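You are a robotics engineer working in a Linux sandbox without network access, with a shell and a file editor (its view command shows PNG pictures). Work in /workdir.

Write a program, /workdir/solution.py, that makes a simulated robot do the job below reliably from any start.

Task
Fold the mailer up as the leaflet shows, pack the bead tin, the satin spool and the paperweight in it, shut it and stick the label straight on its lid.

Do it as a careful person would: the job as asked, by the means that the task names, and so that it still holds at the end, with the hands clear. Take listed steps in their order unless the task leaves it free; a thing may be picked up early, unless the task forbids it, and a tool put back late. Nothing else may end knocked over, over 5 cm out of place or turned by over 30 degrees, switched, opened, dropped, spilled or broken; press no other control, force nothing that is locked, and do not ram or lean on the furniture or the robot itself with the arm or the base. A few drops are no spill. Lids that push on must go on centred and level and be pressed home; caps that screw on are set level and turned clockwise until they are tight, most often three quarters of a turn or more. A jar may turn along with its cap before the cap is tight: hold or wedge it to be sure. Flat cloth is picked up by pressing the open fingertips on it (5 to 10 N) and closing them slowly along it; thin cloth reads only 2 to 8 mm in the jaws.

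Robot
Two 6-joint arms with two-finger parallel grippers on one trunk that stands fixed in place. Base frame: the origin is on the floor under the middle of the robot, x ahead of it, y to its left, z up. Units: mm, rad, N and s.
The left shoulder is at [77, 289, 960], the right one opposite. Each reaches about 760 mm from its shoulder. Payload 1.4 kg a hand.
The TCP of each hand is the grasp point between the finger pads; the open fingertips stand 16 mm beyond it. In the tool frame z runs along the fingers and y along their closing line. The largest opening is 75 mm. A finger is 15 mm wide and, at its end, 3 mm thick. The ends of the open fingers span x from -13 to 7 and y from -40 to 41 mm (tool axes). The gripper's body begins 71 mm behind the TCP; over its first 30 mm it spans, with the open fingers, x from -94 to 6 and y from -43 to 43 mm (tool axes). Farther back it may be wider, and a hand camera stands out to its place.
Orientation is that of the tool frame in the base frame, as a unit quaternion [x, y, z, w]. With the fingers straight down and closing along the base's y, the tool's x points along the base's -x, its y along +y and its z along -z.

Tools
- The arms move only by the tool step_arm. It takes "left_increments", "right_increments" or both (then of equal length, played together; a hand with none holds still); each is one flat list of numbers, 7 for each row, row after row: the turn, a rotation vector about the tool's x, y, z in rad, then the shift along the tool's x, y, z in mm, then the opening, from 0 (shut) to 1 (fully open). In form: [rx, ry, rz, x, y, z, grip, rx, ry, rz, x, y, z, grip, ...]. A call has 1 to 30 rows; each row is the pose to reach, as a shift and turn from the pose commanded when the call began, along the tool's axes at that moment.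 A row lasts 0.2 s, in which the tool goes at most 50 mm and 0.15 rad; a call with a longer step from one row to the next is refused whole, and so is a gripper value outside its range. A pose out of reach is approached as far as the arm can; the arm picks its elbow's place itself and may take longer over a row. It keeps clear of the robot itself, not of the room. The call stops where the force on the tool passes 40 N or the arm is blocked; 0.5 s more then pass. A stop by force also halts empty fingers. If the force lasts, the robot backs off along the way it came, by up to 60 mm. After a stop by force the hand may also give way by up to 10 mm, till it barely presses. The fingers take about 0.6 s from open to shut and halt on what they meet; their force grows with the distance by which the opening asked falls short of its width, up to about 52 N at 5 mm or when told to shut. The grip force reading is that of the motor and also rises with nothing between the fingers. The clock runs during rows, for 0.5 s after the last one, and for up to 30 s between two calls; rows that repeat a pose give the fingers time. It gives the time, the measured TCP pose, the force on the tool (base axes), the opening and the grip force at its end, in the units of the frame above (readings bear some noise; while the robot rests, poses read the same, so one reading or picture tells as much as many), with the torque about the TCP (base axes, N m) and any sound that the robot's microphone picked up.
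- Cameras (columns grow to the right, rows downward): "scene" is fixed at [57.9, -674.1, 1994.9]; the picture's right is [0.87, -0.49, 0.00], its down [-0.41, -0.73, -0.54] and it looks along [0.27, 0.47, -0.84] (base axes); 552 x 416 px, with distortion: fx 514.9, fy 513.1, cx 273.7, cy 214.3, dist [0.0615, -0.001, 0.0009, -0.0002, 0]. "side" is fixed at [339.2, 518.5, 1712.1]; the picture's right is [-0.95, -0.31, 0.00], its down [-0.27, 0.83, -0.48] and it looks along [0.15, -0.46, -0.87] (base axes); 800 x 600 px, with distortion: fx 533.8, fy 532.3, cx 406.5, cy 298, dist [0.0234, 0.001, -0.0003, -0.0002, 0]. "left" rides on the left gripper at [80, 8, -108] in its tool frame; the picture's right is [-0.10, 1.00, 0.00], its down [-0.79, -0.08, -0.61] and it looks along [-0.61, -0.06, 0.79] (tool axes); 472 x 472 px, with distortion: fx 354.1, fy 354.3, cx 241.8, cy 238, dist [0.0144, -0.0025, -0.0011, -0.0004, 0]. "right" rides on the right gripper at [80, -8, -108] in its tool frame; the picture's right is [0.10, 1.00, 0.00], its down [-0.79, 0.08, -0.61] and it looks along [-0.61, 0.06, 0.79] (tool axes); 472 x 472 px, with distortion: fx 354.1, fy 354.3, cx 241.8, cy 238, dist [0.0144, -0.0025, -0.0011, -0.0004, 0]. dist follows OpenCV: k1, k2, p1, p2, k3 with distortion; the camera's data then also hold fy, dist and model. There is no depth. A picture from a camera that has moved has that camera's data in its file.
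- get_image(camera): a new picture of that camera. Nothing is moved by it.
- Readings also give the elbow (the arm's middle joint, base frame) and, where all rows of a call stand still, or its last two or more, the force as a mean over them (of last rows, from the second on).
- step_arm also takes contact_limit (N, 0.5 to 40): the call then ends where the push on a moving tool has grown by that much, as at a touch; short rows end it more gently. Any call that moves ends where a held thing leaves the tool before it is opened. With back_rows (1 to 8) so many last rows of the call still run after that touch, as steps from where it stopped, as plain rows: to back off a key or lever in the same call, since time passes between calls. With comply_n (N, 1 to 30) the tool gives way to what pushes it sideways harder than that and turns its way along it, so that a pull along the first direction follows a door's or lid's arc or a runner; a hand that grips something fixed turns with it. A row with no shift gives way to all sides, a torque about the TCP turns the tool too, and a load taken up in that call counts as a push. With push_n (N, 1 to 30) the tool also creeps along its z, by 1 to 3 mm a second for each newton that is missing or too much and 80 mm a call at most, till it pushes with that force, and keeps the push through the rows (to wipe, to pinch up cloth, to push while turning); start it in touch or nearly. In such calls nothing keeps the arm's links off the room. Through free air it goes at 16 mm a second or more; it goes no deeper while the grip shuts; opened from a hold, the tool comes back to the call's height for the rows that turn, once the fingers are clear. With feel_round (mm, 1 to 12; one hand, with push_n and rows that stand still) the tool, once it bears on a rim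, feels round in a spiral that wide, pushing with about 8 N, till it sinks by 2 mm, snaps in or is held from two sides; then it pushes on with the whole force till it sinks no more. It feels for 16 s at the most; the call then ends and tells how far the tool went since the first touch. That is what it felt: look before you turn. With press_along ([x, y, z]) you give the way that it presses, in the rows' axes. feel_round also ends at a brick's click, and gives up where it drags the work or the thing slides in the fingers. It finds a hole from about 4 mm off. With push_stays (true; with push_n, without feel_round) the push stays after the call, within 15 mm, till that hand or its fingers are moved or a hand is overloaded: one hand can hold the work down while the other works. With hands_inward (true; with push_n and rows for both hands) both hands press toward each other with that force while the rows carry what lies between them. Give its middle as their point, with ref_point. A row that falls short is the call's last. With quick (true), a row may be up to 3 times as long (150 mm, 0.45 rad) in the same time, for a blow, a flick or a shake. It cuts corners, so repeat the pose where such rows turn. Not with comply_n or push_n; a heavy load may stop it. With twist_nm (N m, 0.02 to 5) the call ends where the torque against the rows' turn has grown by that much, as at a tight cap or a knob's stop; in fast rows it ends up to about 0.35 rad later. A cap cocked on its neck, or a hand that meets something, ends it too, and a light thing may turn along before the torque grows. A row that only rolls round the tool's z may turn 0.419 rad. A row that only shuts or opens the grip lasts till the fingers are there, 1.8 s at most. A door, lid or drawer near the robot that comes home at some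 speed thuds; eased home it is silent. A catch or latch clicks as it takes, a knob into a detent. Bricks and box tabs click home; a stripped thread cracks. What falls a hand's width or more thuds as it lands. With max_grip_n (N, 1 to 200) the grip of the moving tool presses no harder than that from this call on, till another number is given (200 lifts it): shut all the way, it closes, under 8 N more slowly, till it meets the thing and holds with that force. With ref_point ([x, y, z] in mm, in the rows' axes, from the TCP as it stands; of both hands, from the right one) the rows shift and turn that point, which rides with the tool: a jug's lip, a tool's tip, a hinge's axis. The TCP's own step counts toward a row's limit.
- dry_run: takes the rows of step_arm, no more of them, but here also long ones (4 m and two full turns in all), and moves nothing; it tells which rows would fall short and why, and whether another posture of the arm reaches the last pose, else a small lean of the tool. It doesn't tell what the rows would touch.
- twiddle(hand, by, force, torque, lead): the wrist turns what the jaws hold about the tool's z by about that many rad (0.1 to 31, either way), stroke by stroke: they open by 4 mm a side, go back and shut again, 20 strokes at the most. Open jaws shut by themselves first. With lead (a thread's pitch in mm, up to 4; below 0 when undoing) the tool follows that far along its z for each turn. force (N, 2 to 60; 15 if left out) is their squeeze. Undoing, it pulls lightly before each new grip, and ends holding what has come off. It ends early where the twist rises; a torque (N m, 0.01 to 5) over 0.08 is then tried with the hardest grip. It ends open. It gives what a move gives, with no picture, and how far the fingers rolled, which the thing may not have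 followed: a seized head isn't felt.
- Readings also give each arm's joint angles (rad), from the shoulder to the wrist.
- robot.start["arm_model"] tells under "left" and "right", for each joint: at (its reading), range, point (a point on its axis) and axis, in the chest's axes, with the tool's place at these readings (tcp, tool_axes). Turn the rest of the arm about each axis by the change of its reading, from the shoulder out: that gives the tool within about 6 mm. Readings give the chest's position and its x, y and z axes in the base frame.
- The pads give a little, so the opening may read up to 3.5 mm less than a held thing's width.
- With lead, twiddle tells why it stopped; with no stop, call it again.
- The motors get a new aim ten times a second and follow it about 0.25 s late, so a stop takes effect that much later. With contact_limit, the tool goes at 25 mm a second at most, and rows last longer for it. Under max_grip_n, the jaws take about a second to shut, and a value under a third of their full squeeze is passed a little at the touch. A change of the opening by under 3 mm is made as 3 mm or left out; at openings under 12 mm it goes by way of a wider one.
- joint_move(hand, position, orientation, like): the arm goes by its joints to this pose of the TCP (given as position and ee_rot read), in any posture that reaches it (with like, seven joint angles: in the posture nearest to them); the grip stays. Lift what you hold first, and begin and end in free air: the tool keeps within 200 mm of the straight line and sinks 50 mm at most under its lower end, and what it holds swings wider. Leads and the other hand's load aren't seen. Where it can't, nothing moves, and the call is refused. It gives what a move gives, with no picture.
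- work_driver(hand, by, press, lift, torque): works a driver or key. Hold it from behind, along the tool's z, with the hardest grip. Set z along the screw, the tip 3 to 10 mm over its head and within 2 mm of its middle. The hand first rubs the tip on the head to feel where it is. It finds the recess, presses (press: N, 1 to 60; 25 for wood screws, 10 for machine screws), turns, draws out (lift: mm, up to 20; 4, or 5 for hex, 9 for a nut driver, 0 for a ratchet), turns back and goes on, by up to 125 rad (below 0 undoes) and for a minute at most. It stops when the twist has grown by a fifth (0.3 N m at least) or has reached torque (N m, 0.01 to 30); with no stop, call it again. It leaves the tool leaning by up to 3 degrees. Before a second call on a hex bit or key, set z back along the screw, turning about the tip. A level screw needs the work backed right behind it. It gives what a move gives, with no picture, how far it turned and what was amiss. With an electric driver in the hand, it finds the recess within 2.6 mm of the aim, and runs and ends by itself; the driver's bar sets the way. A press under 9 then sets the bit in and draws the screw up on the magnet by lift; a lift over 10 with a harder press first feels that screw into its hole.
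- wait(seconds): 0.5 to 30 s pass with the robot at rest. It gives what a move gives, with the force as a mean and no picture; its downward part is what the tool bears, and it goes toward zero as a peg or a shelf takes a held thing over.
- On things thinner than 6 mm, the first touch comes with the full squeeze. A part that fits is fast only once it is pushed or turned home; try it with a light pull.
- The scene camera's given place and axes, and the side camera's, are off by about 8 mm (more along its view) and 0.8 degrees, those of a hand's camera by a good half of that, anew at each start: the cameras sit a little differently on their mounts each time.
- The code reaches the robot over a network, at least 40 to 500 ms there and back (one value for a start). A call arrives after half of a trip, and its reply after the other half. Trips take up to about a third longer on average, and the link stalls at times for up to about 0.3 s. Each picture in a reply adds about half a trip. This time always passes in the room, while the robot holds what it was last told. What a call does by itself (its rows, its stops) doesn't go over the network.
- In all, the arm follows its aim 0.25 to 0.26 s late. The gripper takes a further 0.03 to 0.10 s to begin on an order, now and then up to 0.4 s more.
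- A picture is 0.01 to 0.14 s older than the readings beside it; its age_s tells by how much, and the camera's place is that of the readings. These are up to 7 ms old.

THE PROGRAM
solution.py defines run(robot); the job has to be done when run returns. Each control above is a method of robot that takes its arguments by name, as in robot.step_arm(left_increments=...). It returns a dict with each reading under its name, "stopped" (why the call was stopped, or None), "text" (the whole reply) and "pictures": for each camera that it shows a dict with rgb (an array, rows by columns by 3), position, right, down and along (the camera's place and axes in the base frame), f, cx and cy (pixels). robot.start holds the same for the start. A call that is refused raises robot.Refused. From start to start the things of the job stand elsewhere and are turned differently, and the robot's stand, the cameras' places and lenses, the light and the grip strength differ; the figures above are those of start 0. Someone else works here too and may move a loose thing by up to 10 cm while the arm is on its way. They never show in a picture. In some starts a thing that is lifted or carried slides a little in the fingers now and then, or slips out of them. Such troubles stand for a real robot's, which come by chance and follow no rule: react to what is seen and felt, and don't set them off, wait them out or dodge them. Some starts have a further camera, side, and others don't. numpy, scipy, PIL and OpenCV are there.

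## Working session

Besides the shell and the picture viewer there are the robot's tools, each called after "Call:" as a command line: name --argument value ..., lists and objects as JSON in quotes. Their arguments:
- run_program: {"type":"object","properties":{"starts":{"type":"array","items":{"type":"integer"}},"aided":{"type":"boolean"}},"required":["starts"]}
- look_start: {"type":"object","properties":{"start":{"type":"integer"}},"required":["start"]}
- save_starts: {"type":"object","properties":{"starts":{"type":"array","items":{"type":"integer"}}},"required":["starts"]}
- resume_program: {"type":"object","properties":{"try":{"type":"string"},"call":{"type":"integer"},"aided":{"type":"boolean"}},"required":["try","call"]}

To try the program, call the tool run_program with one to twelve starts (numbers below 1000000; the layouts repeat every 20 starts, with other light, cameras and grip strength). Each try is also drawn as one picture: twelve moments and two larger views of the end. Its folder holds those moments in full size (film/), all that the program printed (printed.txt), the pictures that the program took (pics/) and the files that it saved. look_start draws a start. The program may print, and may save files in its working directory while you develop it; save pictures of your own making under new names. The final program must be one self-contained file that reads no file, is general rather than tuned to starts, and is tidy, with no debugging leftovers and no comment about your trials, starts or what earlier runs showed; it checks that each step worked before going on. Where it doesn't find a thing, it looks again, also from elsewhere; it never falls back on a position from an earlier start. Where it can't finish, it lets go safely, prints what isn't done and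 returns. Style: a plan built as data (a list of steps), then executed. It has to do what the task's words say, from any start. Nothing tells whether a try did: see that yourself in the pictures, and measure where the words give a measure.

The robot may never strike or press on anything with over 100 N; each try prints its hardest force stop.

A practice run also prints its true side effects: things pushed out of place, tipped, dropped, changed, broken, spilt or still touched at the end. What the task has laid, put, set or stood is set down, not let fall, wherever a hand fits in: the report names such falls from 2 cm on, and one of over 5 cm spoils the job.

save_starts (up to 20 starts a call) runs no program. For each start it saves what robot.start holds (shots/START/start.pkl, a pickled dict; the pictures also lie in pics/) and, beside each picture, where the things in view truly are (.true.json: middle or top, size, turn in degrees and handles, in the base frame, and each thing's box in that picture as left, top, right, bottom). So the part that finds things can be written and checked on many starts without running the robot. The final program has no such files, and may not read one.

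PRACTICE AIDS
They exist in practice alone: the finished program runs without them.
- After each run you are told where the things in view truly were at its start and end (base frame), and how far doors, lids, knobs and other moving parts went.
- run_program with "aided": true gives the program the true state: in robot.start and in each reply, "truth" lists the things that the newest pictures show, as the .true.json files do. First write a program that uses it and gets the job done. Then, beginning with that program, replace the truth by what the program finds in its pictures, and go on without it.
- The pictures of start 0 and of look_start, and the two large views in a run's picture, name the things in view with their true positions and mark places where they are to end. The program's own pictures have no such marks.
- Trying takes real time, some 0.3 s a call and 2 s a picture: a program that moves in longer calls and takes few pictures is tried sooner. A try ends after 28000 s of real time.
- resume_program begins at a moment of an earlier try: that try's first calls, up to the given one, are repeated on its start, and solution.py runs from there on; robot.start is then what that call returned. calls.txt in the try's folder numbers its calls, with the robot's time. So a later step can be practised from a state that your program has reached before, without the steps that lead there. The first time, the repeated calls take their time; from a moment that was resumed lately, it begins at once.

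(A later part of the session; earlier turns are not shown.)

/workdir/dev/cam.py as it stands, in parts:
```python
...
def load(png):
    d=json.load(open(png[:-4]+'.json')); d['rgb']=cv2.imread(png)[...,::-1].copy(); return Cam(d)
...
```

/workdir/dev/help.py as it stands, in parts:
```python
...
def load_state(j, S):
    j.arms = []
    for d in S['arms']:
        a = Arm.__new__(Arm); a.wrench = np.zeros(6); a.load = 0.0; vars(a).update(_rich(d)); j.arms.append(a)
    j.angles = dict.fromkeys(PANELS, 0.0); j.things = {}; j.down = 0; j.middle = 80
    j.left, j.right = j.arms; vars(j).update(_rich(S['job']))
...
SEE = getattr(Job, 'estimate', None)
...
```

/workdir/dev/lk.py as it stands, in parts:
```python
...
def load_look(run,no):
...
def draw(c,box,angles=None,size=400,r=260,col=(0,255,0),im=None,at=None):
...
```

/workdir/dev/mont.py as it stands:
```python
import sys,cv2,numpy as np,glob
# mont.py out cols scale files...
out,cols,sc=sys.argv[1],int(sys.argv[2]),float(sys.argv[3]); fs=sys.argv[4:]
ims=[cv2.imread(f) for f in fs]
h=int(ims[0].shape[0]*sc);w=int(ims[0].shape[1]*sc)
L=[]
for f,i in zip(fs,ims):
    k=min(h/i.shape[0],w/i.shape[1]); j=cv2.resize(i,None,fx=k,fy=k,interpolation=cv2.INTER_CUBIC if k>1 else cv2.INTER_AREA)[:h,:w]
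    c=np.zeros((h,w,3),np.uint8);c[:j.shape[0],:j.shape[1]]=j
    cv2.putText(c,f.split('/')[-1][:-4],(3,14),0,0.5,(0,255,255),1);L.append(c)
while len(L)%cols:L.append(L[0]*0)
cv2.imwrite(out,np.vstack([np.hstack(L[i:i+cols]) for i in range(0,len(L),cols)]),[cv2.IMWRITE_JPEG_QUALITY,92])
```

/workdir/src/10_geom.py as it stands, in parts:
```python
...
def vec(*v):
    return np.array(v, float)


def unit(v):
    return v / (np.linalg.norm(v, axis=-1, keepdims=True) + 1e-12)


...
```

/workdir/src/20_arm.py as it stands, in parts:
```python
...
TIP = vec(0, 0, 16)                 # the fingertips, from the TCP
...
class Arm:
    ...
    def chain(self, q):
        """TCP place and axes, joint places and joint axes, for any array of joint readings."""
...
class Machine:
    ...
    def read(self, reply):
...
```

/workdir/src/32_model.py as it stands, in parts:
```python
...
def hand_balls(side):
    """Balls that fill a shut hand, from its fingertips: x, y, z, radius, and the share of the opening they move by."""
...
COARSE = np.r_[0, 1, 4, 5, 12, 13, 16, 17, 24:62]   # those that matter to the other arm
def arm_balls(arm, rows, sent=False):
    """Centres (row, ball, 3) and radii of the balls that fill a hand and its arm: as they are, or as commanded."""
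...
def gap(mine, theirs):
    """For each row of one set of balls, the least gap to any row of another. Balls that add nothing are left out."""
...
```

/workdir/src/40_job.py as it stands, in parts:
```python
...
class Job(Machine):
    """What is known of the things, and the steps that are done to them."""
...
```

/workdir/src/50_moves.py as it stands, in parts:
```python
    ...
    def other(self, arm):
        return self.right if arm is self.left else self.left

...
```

Call:
run_program --starts '[0,3]' --aided true

```text
start 0: the program ran to its end; ended at 107 s after 232 calls; force stops 0; side effects: none; picture: runs/085_start0/film.png
truly, at the start (base frame, mm): mailer middle [403.0, 73.0, 741.0], turned -71.0 degrees; bead tin middle [478.0, -280.0, 758.0], turned -98.0 degrees; mailer inside top [407.0, 75.0, 743.0], turned -71.0 degrees; satin spool middle [392.0, -260.0, 758.0], turned -98.0 degrees; paperweight middle [565.0, -287.0, 758.0], turned -92.0 degrees; label middle [434.0, 377.0, 815.0], turned -93.0 degrees; mailer left front ear middle [289.0, 150.0, 741.0], turned to -0.0 degrees (shut 90.0, open 0.0); mailer front wall middle [322.0, 46.0, 741.0], turned to 0.0 degrees (shut 90.0, open 0.0); mailer left outer wall middle [365.0, 187.0, 741.0], turned to -0.0 degrees (shut 90.0, open 0.0); mailer left wall top middle [354.0, 220.0, 741.0], turned to 0.0 degrees (shut 90.0, open 0.0); mailer left inner wall middle [343.0, 253.0, 741.0], turned to 0.0 degrees (shut 90.0, open 0.0); mailer left back ear middle [448.0, 203.0, 741.0], turned to 0.0 degrees (shut 90.0, open 0.0); mailer back wall middle [484.0, 101.0, 741.0], turned to -0.0 degrees (shut 90.0, open 0.0); mailer right front ear middle [358.0, -56.0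, 741.0], turned to -0.0 degrees (shut 90.0, open 0.0); mailer right outer wall middle [441.0, -40.0, 741.0], turned to -0.0 degrees (shut 90.0, open 0.0); mailer right wall top middle [452.0, -73.0, 741.0], turned to 0.0 degrees (shut 90.0, open 0.0)
truly, at the end (base frame, mm): mailer middle [403.0, 73.0, 741.0], turned -71.0 degrees; bead tin middle [478.0, -280.0, 758.0], turned -98.0 degrees; mailer inside top [407.0, 75.0, 743.0], turned -71.0 degrees; satin spool middle [392.0, -260.0, 758.0], turned -98.0 degrees; paperweight middle [565.0, -287.0, 758.0], turned -92.0 degrees; label middle [434.0, 377.0, 815.0], turned -93.0 degrees; mailer front wall middle [322.0, 46.0, 741.0], turned to 0.0 degrees (shut 90.0, open 0.0); mailer left outer wall middle [365.0, 187.0, 741.0], turned to -0.0 degrees (shut 90.0, open 0.0); mailer back wall middle [484.0, 101.0, 741.0], turned to -0.0 degrees (shut 90.0, open 0.0); mailer left front ear middle [289.0, 150.0, 741.0], turned to -0.0 degrees (shut 90.0, open 0.0); mailer left back ear middle [448.0, 203.0, 741.0], turned to 0.0 degrees (shut 90.0, open 0.0); mailer left wall top middle [354.0, 220.0, 741.0], turned to 0.0 degrees (shut 90.0, open 0.0); mailer right outer wall middle [441.0, -40.0, 741.0], turned to -0.0 degrees (shut 90.0, open 0.0); mailer left inner wall middle [343.0, 253.0, 741.0], turned to 0.0 degrees (shut 90.0, open 0.0); mailer right front ear middle [358.0, -56.0, 741.0], turned to -0.0 degrees (shut 90.0, open 0.0); mailer right back ear middle [518.0, -3.0, 741.0], turned to 0.0 degrees (shut 90.0, open 0.0)
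truly, parts that move: mailer left front ear turns from 90 (shut) to 0 (open) degrees: -0 at the start, -0 to -0 on the way, -0 at the end; mailer front wall turns from 90 (shut) to 0 (open) degrees: 0 at the start, 0 to 0 on the way, 0 at the end; mailer left outer wall turns from 90 (shut) to 0 (open) degrees: -0 at the start, -0 to -0 on the way, -0 at the end; mailer left wall top turns from 90 (shut) to 0 (open) degrees: 0 at the start, 0 to 0 on the way, 0 at the end; mailer left inner wall turns from 90 (shut) to 0 (open) degrees: 0 at the start, 0 to 0 on the way, 0 at the end; mailer left back ear turns from 90 (shut) to 0 (open) degrees: 0 at the start, 0 to 0 on the way, 0 at the end; mailer back wall turns from 90 (shut) to 0 (open) degrees: -0 at the start, -0 to -0 on the way, -0 at the end; mailer right front ear turns from 90 (shut) to 0 (open) degrees: -0 at the start, -0 to -0 on the way, -0 at the end

start 3: the program ran to its end; ended at 105 s after 234 calls; force stops 0; side effects: none; picture: runs/085_start3/film.png
truly, at the start (base frame, mm): mailer middle [370.0, 125.0, 741.0], turned -89.0 degrees; bead tin middle [383.0, -231.0, 758.0], turned -75.0 degrees; mailer inside top [374.0, 125.0, 743.0], turned -89.0 degrees; satin spool middle [295.0, -245.0, 758.0], turned -75.0 degrees; paperweight middle [466.0, -203.0, 758.0], turned -69.0 degrees; label middle [397.0, 457.0, 815.0], turned -113.0 degrees; mailer front wall middle [285.0, 124.0, 741.0], turned to 0.0 degrees (shut 90.0, open 0.0); mailer left front ear middle [284.0, 233.0, 741.0], turned to -0.0 degrees (shut 90.0, open 0.0); mailer left outer wall middle [368.0, 245.0, 741.0], turned to -0.0 degrees (shut 90.0, open 0.0); mailer left wall top middle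 [368.0, 280.0, 741.0], turned to 0.0 degrees (shut 90.0, open 0.0); mailer right front ear middle [288.0, 15.0, 741.0], turned to -0.0 degrees (shut 90.0, open 0.0); mailer left inner wall middle [367.0, 314.0, 741.0], turned to 0.0 degrees (shut 90.0, open 0.0); mailer back wall middle [456.0, 127.0, 741.0], turned to -0.0 degrees (shut 90.0, open 0.0); mailer right outer wall middle [372.0, 5.0, 741.0], turned to -0.0 degrees (shut 90.0, open 0.0); mailer left back ear middle [453.0, 235.0, 741.0], turned to 0.0 degrees (shut 90.0, open 0.0); mailer right wall top middle [373.0, -30.0, 741.0], turned to 0.0 degrees (shut 90.0, open 0.0)
truly, at the end (base frame, mm): mailer middle [370.0, 125.0, 741.0], turned -89.0 degrees; bead tin middle [383.0, -231.0, 758.0], turned -75.0 degrees; mailer inside top [374.0, 125.0, 743.0], turned -89.0 degrees; satin spool middle [295.0, -245.0, 758.0], turned -75.0 degrees; paperweight middle [466.0, -203.0, 758.0], turned -69.0 degrees; label middle [397.0, 457.0, 815.0], turned -113.0 degrees; mailer front wall middle [285.0, 124.0, 741.0], turned to 0.0 degrees (shut 90.0, open 0.0); mailer right outer wall middle [372.0, 5.0, 741.0], turned to -0.0 degrees (shut 90.0, open 0.0); mailer back wall middle [456.0, 127.0, 741.0], turned to -0.0 degrees (shut 90.0, open 0.0); mailer right front ear middle [288.0, 15.0, 741.0], turned to -0.0 degrees (shut 90.0, open 0.0); mailer right back ear middle [456.0, 18.0, 741.0], turned to 0.0 degrees (shut 90.0, open 0.0); mailer right wall top middle [373.0, -30.0, 741.0], turned to 0.0 degrees (shut 90.0, open 0.0); mailer left outer wall middle [368.0, 245.0, 741.0], turned to -0.0 degrees (shut 90.0, open 0.0); mailer left front ear middle [284.0, 233.0, 741.0], turned to -0.0 degrees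 (shut 90.0, open 0.0); mailer left back ear middle [453.0, 235.0, 741.0], turned to 0.0 degrees (shut 90.0, open 0.0); mailer right inner wall middle [373.0, -64.0, 741.0], turned to 0.0 degrees (shut 90.0, open 0.0)
truly, parts that move: mailer front wall turns from 90 (shut) to 0 (open) degrees: 0 at the start, 0 to 0 on the way, 0 at the end; mailer left front ear turns from 90 (shut) to 0 (open) degrees: -0 at the start, -0 to -0 on the way, -0 at the end; mailer left outer wall turns from 90 (shut) to 0 (open) degrees: -0 at the start, -0 to -0 on the way, -0 at the end; mailer left wall top turns from 90 (shut) to 0 (open) degrees: 0 at the start, 0 to 0 on the way, 0 at the end; mailer right front ear turns from 90 (shut) to 0 (open) degrees: -0 at the start, -0 to -0 on the way, -0 at the end; mailer left inner wall turns from 90 (shut) to 0 (open) degrees: 0 at the start, 0 to 0 on the way, 0 at the end; mailer back wall turns from 90 (shut) to 0 (open) degrees: -0 at the start, -0 to -0 on the way, -0 at the end; mailer right outer wall turns from 90 (shut) to 0 (open) degrees: -0 at the start, -0 to -0 on the way, -0 at the end
```

```bash
cd /workdir; cut -c1-700 runs/085_start0/log.txt | head; cat /tmp/ev1.txt /tmp/ev2.txt | awk 'NF>7 || $3*$3+$4*$4>9'; wc -l /tmp/ev?.txt; python3 - <<'P'
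exec(open('/workdir/dev/off.py').read())
G=[]
for r in ('085_start0','085_start3'):
    S,out=pickle.load(open(f'runs/{r}/probe.pkl','rb'))
    for o in out:
        m=re.search(r'row (\d+)',o['text'])
        G.append(o['gap'][int(m[1])-1] if m else -99)
G=np.array(G); print(len(G),(G==-99).sum(),np.percentile(G[G>-99],[0,5,25,50,75,95,100]))
P
```

```text
every row is in reach
every row is in reach
every row is in reach
4.0 19 -0.6 -1.1 0.6 t0 8s Riw 178>124(p172) Rbe 90>82(p86)
4.0 22 0.4 -1.6 0.8 t0 8s Riw 178>173(p178)
4.0 23 0.4 -1.7 0.4 t0 13s Rfe 86>52(p90)
  25 /tmp/ev1.txt
  24 /tmp/ev2.txt
  49 total
416 279 [-28.  -20.9 -13.8  -9.   -2.3   9.9  59.7]
```

```bash
cd /workdir && python3 - <<'P'
exec(open('/workdir/dev/off.py').read())
from collections import Counter
C=Counter(); rows=[]
for r in ('085_start0','085_start3'):
    S,out=pickle.load(open(f'runs/{r}/probe.pkl','rb')); j=Job.__new__(Job); load_state(j,S)
    for o in out:
        C[re.sub(r'[\d.]+','#',o['text'])[:150]]+=1
        b=getattr(j,o['mover']); a=j.other(b)
        m=re.search(r'row (\d+)',o['text']); i=int(m[1])-1 if m else 29
        (c1,r1),(c2,r2)=arm_balls(b,[(o['q'][i],.4)]),arm_balls(a,[(o['other'],a.grip*0+o['grip'])])
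        D=cdist(c1[0],c2[0])-r1[:,None]-r2; u,v=np.unravel_index(D.argmin(),D.shape)
        rows.append((bool(m),round(D.min()),int(u),int(v),o['text'][:0]))
for k,v in C.most_common(8): print(v,k)
print(sorted([r[1:4] for r in rows if r[0]])[::-1][:40])
print(sorted([r[1:4] for r in rows if not r[0]])[:30])
print(np.percentile([r[1] for r in rows if not r[0]],[0,25,50,75,100]))
print(np.c_[np.arange(30,47),hand_balls(1)[30:]])
P
```

```text
279 every row is in reach
12 left hand would fall short: row #, # (row #: the arm would meet the other arm; short by # mm and # rad; no clear posture reaches the last pose from he
10 left hand would fall short: row #, #, #, #, #, # (row #: the arm would meet the other arm; short by # mm and # rad; no clear posture reaches the last 
9 left hand would fall short: row #, #, #, #, # (row #: the arm would meet the other arm; short by # mm and # rad; no clear posture reaches the last pos
9 right hand would fall short: row #, #, #, #, #, #, # (row #: the arm would meet the other arm; short by # mm and # rad; no clear posture reaches the l
9 right hand would fall short: row #, #, # (row #: the arm would meet the other arm; short by # mm and # rad; no clear posture reaches the last pose fro
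8 right hand would fall short: row #, # (row #: the arm would meet the other arm; short by # mm and # rad; no clear posture reaches the last pose from h
8 right hand would fall short: row #, #, #, #, #, #, #, # (row #: the arm would meet the other arm; short by # mm and # rad; no clear posture reaches th
[(60, 44, 50), (15, 32, 50), (14, 35, 50), (13, 32, 50), (13, 32, 50), (13, 30, 50), (13, 30, 48), (9, 32, 48), (9, 30, 50), (7, 50, 50), (6, 50, 50), (6, 41, 50), (4, 32, 50), (3, 50, 52), (3, 30, 50), (3, 24, 33), (3, 12, 38), (2, 50, 52), (2, 50, 52), (1, 50, 52), (1, 50, 52), (1, 50, 43), (1, 32, 50), (0, 50, 52), (0, 50, 52), (0, 50, 52), (0, 50, 51), (0, 50, 51), (0, 50, 51), (0, 50, 50), (-1, 31, 50), (-2, 50, 52), (-2, 50, 52), (-2, 50, 51), (-2, 50, 50), (-2, 50, 32), (-2, 50, 32), (-3, 50, 52), (-3, 50, 52), (-3, 50, 50)]
[(-26, 50, 50), (-25, 32, 44), (-24, 41, 44), (-24, 44, 30), (-24, 50, 50), (-24, 50, 50), (-23, 32, 44), (-22, 44, 44), (-22, 50, 50), (-21, 27, 44), (-21, 32, 44), (-21, 44, 31), (-21, 44, 44), (-21, 50, 54), (-20, 32, 44), (-20, 32, 44), (-20, 35, 44), (-20, 50, 50), (-19, 30, 45), (-19, 32, 44), (-18, 31, 44), (-18, 44, 44), (-18, 44, 44), (-17, 30, 32), (-17, 31, 44), (-17, 32, 44), (-16, 32, 44), (-16, 35, 44), (-16, 44, 31), (-16, 50, 50)]
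[-26. -12.  -5.   3.  37.]
[[  30.   -83.   -32.   -85.    11.    -0.1]
 [  31.   -83.     0.   -85.    11.     0. ]
 [  32.   -83.    32.   -85.    11.     0.1]
 [  33.   -55.   -32.   -85.    11.    -0.1]
 [  34.   -55.     0.   -85.    11.     0. ]
 [  35.   -55.    32.   -85.    11.     0.1]
 [  36.   -28.   -32.   -85.    11.    -0.1]
 [  37.   -28.     0.   -85.    11.     0. ]
 [  38.   -28.    32.   -85.    11.     0.1]
 [  39.    -1.   -32.   -85.    11.    -0.1]
 [  40.    -1.     0.   -85.    11.     0. ]
 [  41.    -1.    32.   -85.    11.     0.1]
 [  42.   -44.     0.  -120.    30.     0. ]
 [  43.   -44.     0.  -150.    30.     0. ]
 [  44.    88.     8.  -131.    21.     0. ]
 [  45.    55.     5.  -118.    14.     0. ]
 [  46.    20.     0.  -110.    16.     0. ]]
```

```bash
cd /workdir && cat > /tmp/fit.py <<'P'
exec(open('/workdir/dev/off.py').read())
np.set_printoptions(precision=1,suppress=True)
data=[]
for r in ('085_start0','085_start3'):
    S,out=pickle.load(open(f'/workdir/runs/{r}/probe.pkl','rb')); j=Job.__new__(Job); load_state(j,S)
    for o in out:
        b=getattr(j,o['mover']); a=j.other(b)
        m=re.search(r'row (\d+)',o['text']); i=int(m[1])-1 if m else 29
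        if m and i==0: continue
        data.append((bool(m),b,o['q'][i],.4,a,o['other'],o['grip'],r))
z=np.zeros(6)
for s1 in (0,1):
  for s2 in (0,1):
    g=np.array([gap(arm_balls(b,[(q,gr,z)],s1),arm_balls(a,[(qo,go,z)],s2))[0] for f,b,q,gr,a,qo,go,r in data]); F=np.array([d[0] for d in data])
    print(s1,s2,np.percentile(g[F],[0,5,25,50,75,95,100]),np.percentile(g[~F],[0,5,25]))
def frames(arm,q):
    p,R,J,A=arm.chain(q); tip=p+R@TIP; wrist=tip-R@vec(44,0,182); u=unit(J[4]-wrist); w=unit(J[4]-J[3]-(J[4]-J[3])@u*u)
    return J[4],np.array([u,w,np.cross(u,w)]),J,A,wrist
print([ (np.linalg.norm(frames(d[1],d[2])[0]-frames(d[1],d[2])[4]).round(), frames(d[1],d[2])[1]@(frames(d[1],d[2])[2][3]-frames(d[1],d[2])[0]), frames(d[1],d[2])[1]@frames(d[1],d[2])[3][4]) for d in data[:2]])
from collections import defaultdict
T=defaultdict(list)
for f,b,q,gr,a,qo,go,r in data:
    (c1,r1),(c2,r2)=arm_balls(b,[(q,gr,z)],1),arm_balls(a,[(qo,go,z)],1)
    D=cdist(c1[0],c2[0])-r1[:,None]-r2; D[[44,45,46]]=99; D[:,[44,45,46]]=99; u,v=np.unravel_index(D.argmin(),D.shape)
    cl=lambda k:'finger' if k<30 else 'body' if k<42 else str(k)
    T[tuple(sorted((cl(u),cl(v))))].append((f,D.min()))
for k,v in T.items():
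    v=np.array(v); F=v[:,0]>0; print(k,F.sum(),np.percentile(v[F,1],[0,50,100]) if F.any() else '',(~F).sum(),v[~F,1].min().round() if (~F).any() else '')
P
python3 /tmp/fit.py
```

```text
0 0 [-28.  -21.  -13.8  -9.1  -2.4   8.7  14.9] [-26.1 -20.5 -11.8]
0 1 [-32.5 -23.5 -15.4 -10.3  -0.5  11.7  17.3] [-29.  -19.2 -11.6]
1 0 [-26.3 -23.  -14.   -7.7  -2.5   8.1  15.7] [-30.  -21.  -10.5]
1 1 [-28.7 -21.7 -14.5  -9.3  -2.7   6.3  13.5] [-27.2 -21.9 -12.2]
[(np.float64(39.0), array([-38.9, -74.3,   0. ]), array([1., 0., 0.])), (np.float64(39.0), array([-38.9, -74.4,  -0. ]), array([ 1.,  0., -0.]))]
('body', 'finger') 9 [-15.3  -8.6   3.8] 61 -19.0
('body', 'body') 3 [-1.6 27.2 62.6] 49 -16.0
('finger', 'finger') 1 [66. 66. 66.] 57 -15.0
('50', '52') 20 [-10.4  -1.4   5. ] 12 1.0
('50', '54') 2 [-8.4 30.4 69.2] 16 -22.0
('48', '50') 3 [-19.9  -7.4  -5.5] 6 -15.0
('50', 'body') 19 [-14.5   5.2  77.9] 11 -4.0
('50', '50') 53 [-28.7 -13.9  29.5] 42 -27.0
('50', '51') 10 [-12.8  -3.6  53.6] 4 -11.0
('43', '50') 3 [-11.3  -0.8   5.7] 3 -12.0
('49', '50') 3 [-15.5 -14.5  -7.6] 1 3.0
('50', '53') 8 [-20.7  -8.5  54. ] 8 -14.0
('48', 'body') 2 [ 5.4  8.2 11.1] 0 
('42', 'body') 0  1 -3.0
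('52', '54') 0  1 6.0
('42', '50') 0  1 -2.0
('50', '55') 0  4 -15.0
('50', '58') 0  1 24.0
('50', '56') 0  1 27.0
```

```bash
cd /workdir && cat >> /tmp/fit.py <<'P'
print('----')
pre=[]
for f,b,q,gr,a,qo,go,r in data:
    pre.append([(arm_balls(x,[(qq,g,z)],1),frames(x,qq)[:2]) for x,qq,g in ((b,q,gr),(a,qo,go))])
C=np.array([[p[k][0][0][0] for k in (0,1)] for p in pre]); R0=pre[0][0][0][1]
O=np.array([[p[k][1][0] for k in (0,1)] for p in pre]); A=np.array([[p[k][1][1] for k in (0,1)] for p in pre]); F=np.array([d[0] for d in data])
cls=np.array([0]*30+[1]*12+[2,2,3,4,4,9,5,6,9,7]+[7]*5+[8]*5)
keep=cls!=9; keep[:30]=np.isin(np.arange(30),COARSE)
def gaps(v,who=False):
    r=(R0+np.r_[v[:9],0][cls])[keep]; B=v[9:].reshape(-1,4); B=np.vstack([B,B*[1,1,-1,1]])
    c=np.concatenate([C[:,:,keep],O[:,:,None]+B[:,:3]@A],2); r=np.r_[r,B[:,3]]
    D=np.linalg.norm(c[:,0,:,None]-c[:,1,None],axis=-1)-r[:,None]-r
    if who: 
        idx=np.r_[np.nonzero(keep)[0],100+np.arange(len(B))]; return [tuple(idx[list(np.unravel_index(d.argmin(),d.shape))].tolist()) for d in D]
    return D.reshape(len(D),-1).min(1)
for v0 in ([0]*9+[31,0,0,40],[0]*9+[30,12,12,28,30,-12,12,28]):
  v0=np.array(v0,float)
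  fit=least_squares(lambda v:np.r_[np.where(F,gaps(v)+1.5,np.minimum(gaps(v),0)),(v-v0)*.1],v0,loss='soft_l1',f_scale=3,max_nfev=25)
  g=gaps(fit.x); print(fit.x,'\n',np.percentile(g[F],[0,5,25,50,75,95,100]),np.percentile(g[~F],[0,1,5]))
  W=gaps(fit.x,True); print([(round(g[i]),W[i]) for i in np.argsort(-g*F)[:8]])
P
python3 /tmp/fit.py | sed -n '/----/,$p'
```

```text
----
[-10.   -6.1  10.2 -14.2  -8.1   6.6   0.    8.7  -0.   22.9   2.2  -7.3  34.8] 
 [-16.4 -10.6  -3.7   0.6   4.4  12.5  31.4] [-14.5 -11.9  -5.9]
[(31, (35, 100)), (29, (32, 100)), (26, (30, 101)), (25, (35, 100)), (15, (100, 32)), (14, (30, 101)), (13, (101, 32)), (12, (30, 100))]
[ -9.8  -6.3   8.6 -13.3  -7.1   4.7  -1.4   9.    0.   31.8  19.    8.1  22.2  36.5  -6.4  17.9  18.9] 
 [-14.9  -7.9  -3.3  -0.1   2.7  14.9  27.8] [-13.  -10.6  -4.6]
[(28, (32, 102)), (28, (35, 102)), (27, (30, 100)), (24, (35, 102)), (23, (30, 103)), (18, (44, 52)), (17, (103, 32)), (14, (32, 101))]
```

```bash
cd /workdir && python3 - <<'P'
s=open('/tmp/fit.py').read()
s=s[:s.index('def gaps(v')]+'''
HT=[[x.chain(qq)[:2] for x,qq in ((b,q),(a,qo))] for f,b,q,gr,a,qo,go,r in data]
HR=np.array([[h[1].T for h in p] for p in HT]); HP=np.array([[h[0]+h[1]@TIP for h in p] for p in HT])
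def gaps(v,who=False):
    r=(R0+np.r_[v[:9],0][cls])[keep]; B=v[9:17].reshape(-1,4); B=np.vstack([B,B*[1,1,-1,1]]); H=v[17:].reshape(-1,4); H=np.vstack([H,H*[1,-1,1,1]])
    c=np.concatenate([C[:,:,keep],O[:,:,None]+B[:,:3]@A,HP[:,:,None]+H[:,:3]@HR],2); r=np.r_[r,B[:,3],H[:,3]]
    D=np.linalg.norm(c[:,0,:,None]-c[:,1,None],axis=-1)-r[:,None]-r
    if who: 
        idx=np.r_[np.nonzero(keep)[0],100+np.arange(len(B)),200+np.arange(len(H))]; return [tuple(idx[list(np.unravel_index(d.argmin(),d.shape))].tolist()) for d in D]
    return D.reshape(len(D),-1).min(1)
for h in ([-80,25,-115,25],[-70,35,-120,25,-20,35,-120,20],[-80,10,-140,35,-85,35,-100,20]):
  v0=np.array([-8,-5,0,-10,-5,0,0,5,0]+[30,15,10,24,35,-8,15,20]+h,float)
  fit=least_squares(lambda v:np.r_[np.where(F,gaps(v)+1.5,np.minimum(gaps(v),0)),(v-v0)*.1],v0,loss='soft_l1',f_scale=3,max_nfev=25)
  g=gaps(fit.x); print(round(fit.cost),fit.x,'\\n',np.percentile(g[F],[0,5,25,50,75,95,100]),np.percentile(g[~F],[0,1,5]))
  W=gaps(fit.x,True); print([(round(g[i]),W[i]) for i in np.argsort(-g*F)[:8]], Counter(sorted(W[i])[1] if min(W[i])>=100 else min(W[i]) for i in np.nonzero(F)[0]))
'''
open('/tmp/fit.py','w').write(s)
P
python3 /tmp/fit.py | sed -n '/----/,$p'; python3 dev/mont.py /tmp/a.png 2 1 runs/085_start0/film/0[36]*.png 2>&1 | tail -1; ls runs/085_start0/film | head -3
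```

```text
----
1519 [  -7.5   -6.4   -0.5  -14.5   -6.8    4.1   -2.5    9.3    0.    36.5   20.7   10.2   19.1   35.7   -7.6   16.7   19.4  -76.2   12.3 -113.9   15.9] 
 [-14.5  -7.7  -3.3  -0.3   2.3  14.   25.7] [-13.4 -10.3  -3.5]
[(26, (32, 102)), (26, (35, 102)), (25, (30, 100)), (23, (30, 103)), (22, (35, 102)), (19, (44, 52)), (16, (103, 32)), (13, (30, 48))] Counter({103: 25, 52: 20, 102: 18, 51: 17, 44: 10, 48: 7, 32: 7, 53: 7, 201: 3, 49: 3, 30: 3, 35: 2, 200: 2, 45: 2, 31: 2, 54: 2, 101: 2, 13: 2, 12: 1, 43: 1})
1508 [  -9.    -6.4   -0.   -14.1   -7.2    5.    -1.6   10.1   -0.    35.5   20.    11.7   18.7   33.2   -8.    16.4   20.9  -68.2    8.5 -125.1   23.7  -17.5   36.5 -112.3    4.7] 
 [-14.2  -7.6  -3.2  -0.4   2.   13.2  27.3] [-14.2 -10.2  -3.8]
[(27, (35, 102)), (27, (32, 102)), (25, (30, 100)), (22, (35, 102)), (21, (30, 103)), (17, (44, 52)), (15, (103, 32)), (13, (32, 101))] Counter({52: 23, 103: 23, 102: 19, 51: 16, 44: 10, 32: 9, 48: 7, 53: 7, 202: 3, 30: 3, 35: 2, 200: 2, 45: 2, 54: 2, 49: 2, 101: 2, 31: 1, 13: 1, 43: 1, 25: 1})
801 [ -11.1  -16.6  -21.4  -10.5  -12.3    2.1   -1.2    7.1    0.    32.6   15.8    3.2   25.1   41.4   -9.3   20.    14.8  -85.    -6.2 -128.    10.1  -87.8   62.6  -71.1    7.3] 
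 [-13.7  -6.7  -2.9  -0.7   1.    5.4  16.8] [-11.7  -9.2  -1.8]
[(17, (44, 52)), (11, (201, 49)), (10, (201, 51)), (9, (51, 100)), (8, (201, 100)), (7, (103, 44)), (6, (101, 51)), (5, (102, 52))] Counter({103: 24, 52: 20, 102: 18, 51: 14, 44: 11, 48: 11, 201: 9, 49: 9, 53: 6, 203: 5, 202: 2, 200: 2, 42: 1, 29: 1, 101: 1, 45: 1, 54: 1})
00_0s.png
01_8s.png
02_21s.png
```

```bash
cd /workdir && for d in runs/08[34]*; do awk -v d=${d#runs/} '/^##/{s=$0} /out of reach, app/{ if(!seen){print d, s, "|", substr(p,1,40), "|", substr($0,1,30), substr($0,index($0,"(row"),70)}; seen=1; next} /^##/{seen=0} !/^   call/{p=$0}' $d/log.txt; done | sed -E 's/ +/ /g' | cut -c1-230;  cat /tmp/ev1.txt /tmp/ev2.txt | awk 'NF>7 || $3*$3+$4*$4>9'; wc -l /tmp/ev?.txt
```

```text
083_start0 ## start the back wall 0 call 89 | slide right 27.700000000000003 [ 0. | call 96 ['left hand out of (row 1: the arm would meet the other arm; short by 10.0 mm and 0.035 r
083_start0 ## start the back wall 1 call 105 | lag [ 1.1 4. -0. ] [ 5.9 13.4 0. ] | call 136 ['right hand out o (row 3: the arm would meet the other arm; short by 6.0 mm and 0.0 rad)
083_start0 ## start the back wall 2 call 149 | lag [ 4.3 -4.2 -0. ] [ -7.3 -11.4 -0 | call 161 ['left hand out of (row 7: the arm would meet the other arm; short by 5.0 mm and 0.0 rad)
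083_start0 ## start the back wall 3 call 173 | lag [ 2.1 -0.3 -0. ] [-3. -8. -0.] | call 185 ['left hand out of (row 3: the arm would meet the other arm; short by 4.0 mm and 0.0 rad)
083_start0 ## start the front wall 0 call 245 | lag [ 0.4 1. -0. ] [-2.3 -3.7 -0. ] | call 257 ['left hand out of (row 5: the arm would meet the other arm; short by 6.0 mm and 0.0 rad)
083_start1 ## start the back wall 0 call 89 | slide right 27.700000000000003 [ 0. | call 93 ['right hand out of (row 11: the arm would meet the other arm; short by 18.0 mm and 0.035 
083_start1 ## start the back wall 1 call 102 | slide right 27.700000000000003 [ 0. | call 106 ['right hand out o (row 11: the arm would meet the other arm; short by 18.0 mm and 0.035 
083_start1 ## start the back wall 2 call 116 | slide right 27.700000000000003 [ 0. | call 120 ['right hand out o (row 10: the arm would meet the other arm; short by 9.0 mm and 0.017 r
083_start1 ## start the back wall 3 call 130 | slide right 27.700000000000003 [ 0. | call 134 ['right hand out o (row 10: the arm would meet the other arm; short by 3.0 mm and 0.0 rad
083_start1 ## start the back wall 4 call 143 | slide right 27.700000000000003 [ 0. | call 147 ['right hand out o (row 10: the arm would meet the other arm; short by 5.0 mm and 0.0 rad
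083_start15 ## start the back wall 0 call 86 | lag [-1.6 3.6 -0. ] [ 0.4 -3.4 -0. ] | call 98 ['left hand out of (row 5: the arm would meet the other arm; short by 9.0 mm and 0.0 rad)
083_start15 ## raise the front wall 2 call 211 | slide right 26.95925826289136 [ 0. | call 215 ['right hand out o (row 12: the arm would meet the other arm; short by 20.0 mm and 0.052 
083_start15 ## raise the front wall 3 call 224 | slide right 26.95925826289136 [ 0. | call 228 ['right hand out o (row 11: the arm would meet the other arm; short by 3.0 mm and 0.0 rad
083_start17 ## start the back wall 0 call 85 | slide right 27.700000000000003 [ 0. | call 89 ['right hand out of (row 12: the arm would meet the other arm; short by 4.0 mm and 0.017 r
083_start17 ## start the back wall 1 call 98 | slide right 27.700000000000003 [ 0. | call 102 ['right hand out o (row 12: the arm would meet the other arm; short by 8.0 mm and 0.017 r
083_start17 ## start the back wall 2 call 111 | slide right 27.700000000000003 [ 0. | call 115 ['right hand out o (row 11: the arm would meet the other arm; short by 3.0 mm and 0.017 r
083_start17 ## start the back wall 3 call 124 | slide right 27.700000000000003 [ 0. | call 128 ['right hand out o (row 12: the arm would meet the other arm; short by 8.0 mm and 0.017 r
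083_start17 ## start the back wall 4 call 137 | slide right 27.700000000000003 [ 0. | call 141 ['right hand out o (row 12: the arm would meet the other arm; short by 7.0 mm and 0.017 r
083_start2 ## start the back wall 0 call 90 | slide right 27.700000000000003 [ 0. | call 95 ['right hand out of (row 1: the arm would meet the other arm; short by 3.0 mm and 0.0 rad)
083_start2 ## start the back wall 1 call 104 | slide right 27.700000000000003 [ 0. | call 109 ['right hand out o (row 2: the arm would meet the other arm; short by 9.0 mm and 0.0 rad)
083_start2 ## start the back wall 2 call 118 | slide right 27.700000000000003 [ 0. | call 123 ['right hand out o (row 2: the arm would meet the other arm; short by 4.0 mm and 0.0 rad)
083_start2 ## start the back wall 3 call 133 | slide right 27.700000000000003 [ 0. | call 138 ['right hand out o (row 2: the arm would meet the other arm; short by 6.0 mm and 0.0 rad)
083_start2 ## start the back wall 4 call 148 | slide right 27.700000000000003 [ 0. | call 153 ['right hand out o (row 3: the arm would meet the other arm; short by 4.0 mm and 0.0 rad)
083_start9 ## fold in the right front ear 0 call 309 | 313 pin l at[ 8.7 135.5 3.7] err[-6.3 5 | call 314 ["right hand out o (row 15: the arm would meet the robot's body; short by 5.0 mm and 0.01
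083_start9 ## fold in the right front ear 1 call 325 | 329 pin l at[ 8.9 135.4 3.6] err[-6.1 5 | call 330 ["right hand out o (row 17: the arm would meet the robot's body; short by 7.0 mm and 0.0 
084_start0 ## crease the left side 0 call 485 | 490 dragged l at[-50.6 -90.1 42.6] err[- | call 491 ['left hand out of (row 8: the arm would meet the other arm; short by 9.0 mm and 0.0 rad)
084_start2 ## lock the right tabs 0 call 624 | 627 seat l at[-14.9 -82.3 66.3] err[-1.2 | call 628 ['left hand out of (row 14: the arm would meet the other arm; short by 11.0 mm and 0.035 
084_start2 ## crease the left side 0 call 651 | 655 pinched l at[-55.8 0.4 40.7] err[-0 | call 656 ['left hand out of (row 18: the arm would meet the other arm; short by 4.0 mm and 0.0 rad
084_start2 ## crease the left side 1 call 668 | 672 pinched l at[-56. 0.2 41.6] err[0.1 | call 673 ['left hand out of (row 3: the arm would meet the other arm; short by 4.0 mm and 0.0 rad)
4.0 19 -0.6 -1.1 0.6 t0 8s Riw 178>124(p172) Rbe 90>82(p86)
4.0 22 0.4 -1.6 0.8 t0 8s Riw 178>173(p178)
4.0 23 0.4 -1.7 0.4 t0 13s Rfe 86>52(p90)
4.0 27 0.8 -1.3 0.7 t0 8s Rbe 85>91(p90)
4.15 4 -4.7 0.5 0.2 t24 12s fw 50>77(p52) Lfe -2>32(p0) Rfe 0>12(p0) Liw 0>13(p0) bw? 24>1(p22)
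4.15 5 -1.8 1.7 0.7 t18 19s fw 85>93(p88) Lfe -13>-4(p-2) Rfe -20>-1(p0) Liw 0>6(p0) bw? 18>1(p3) Riw 0>6(p0)
4.15 6 -2.0 0.6 0.6 t20 19s fw 90>95(p85) Lfe -6>22(p-13) Rfe -20>-1(p-20) bw? 20>0(p64) Riw 0>4(p0)
4.15 7 -1.6 1.9 -0.1 t21 14s fw 90>93(p90) Rfe -20>3(p-20) bw? 21>-1(p3) Riw 0>7(p0)
4.15 8 -0.5 1.9 -0.1 t21 16s Lfe -6>-1(p-6) Rfe -20>2(p-20) bw? 21>-1(p2) Riw 0>13(p0)
4.15 9 -3.5 0.8 -0.1 t22 16s fw 90>92(p90) Lfe -6>3(p-6) Rfe -20>-12(p-20) bw? 22>-0(p2) Riw 0>18(p0)
4.15 10 -0.6 1.2 0.3 t12 11s fw 89>100(p90) bw? 13>1(p64) Riw 0>10(p0)
4.15 11 -1.3 0.7 -0.0 t14 15s fw 81>95(p89) Rfe -20>-3(p-20) Liw 0>7(p0) bw? 15>1(p2) tuck? 0>111(p0)
4.15 12 -0.2 0.3 -0.3 t11 11s fw 72>82(p81) Lfe -9>-4(p-6) Liw 0>7(p0) bw? 12>1(p64)
4.15 13 -1.0 -0.1 0.1 t11 9s fw 76>84(p72) Lfe -9>-4(p-9) Rfe -15>-4(p-15) bw? 12>1(p2) Riw 0>10(p0)
4.15 14 -0.9 -0.6 0.3 t10 11s fw 72>80(p76) bw? 12>1(p64) tuck? 0>113(p0)
4.15 15 -1.2 -0.7 -0.3 t11 9s fw 76>85(p72) Lfe -10>5(p-10) bw? 12>1(p2)
4.15 16 -0.6 0.4 0.0 t9 8s fw 76>84(p76) Lfe -10>-3(p-10) tuck? 0>113(p0)
4.2 44 0.3 0.2 0.2 t0 8s Lfe 90>79(p89) Liw 176>141(p176)
4.2 45 0.4 0.7 0.2 t0 9s Lfe 90>79(p90) Liw 176>162(p176)
4.2 46 0.3 0.5 0.2 t0 10s Lfe 90>79(p90) Liw 176>162(p176)
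4.2 47 0.5 0.4 0.2 t0 10s Lfe 90>79(p90) Liw 176>162(p176)
4.2 48 0.4 0.3 0.1 t0 9s Lfe 90>79(p90) Liw 176>162(p176)
4.2 49 0.5 0.4 0.1 t0 9s Lfe 90>79(p90) Liw 176>138(p176)
  49 /tmp/ev1.txt
  51 /tmp/ev2.txt
 100 total
```

```bash
cd /workdir && cat > /tmp/v.py <<'P'
exec(open('/workdir/dev/ev.py').read().split("if __name__")[0])
rows=[]
for run,no in (('084_start0',19),('084_start2',49),('084_start0',23)):
    j,cams,D=load_look(run,no); SEE(j,cams)
    rows.append(np.hstack([draw(c,j.box,a,r=150) for c in cams[:2] for a in (None,j.angles)]))
cv2.imwrite('/tmp/a.png',np.vstack(rows))
P
python3 /tmp/v.py
```

```text
(no output)
```

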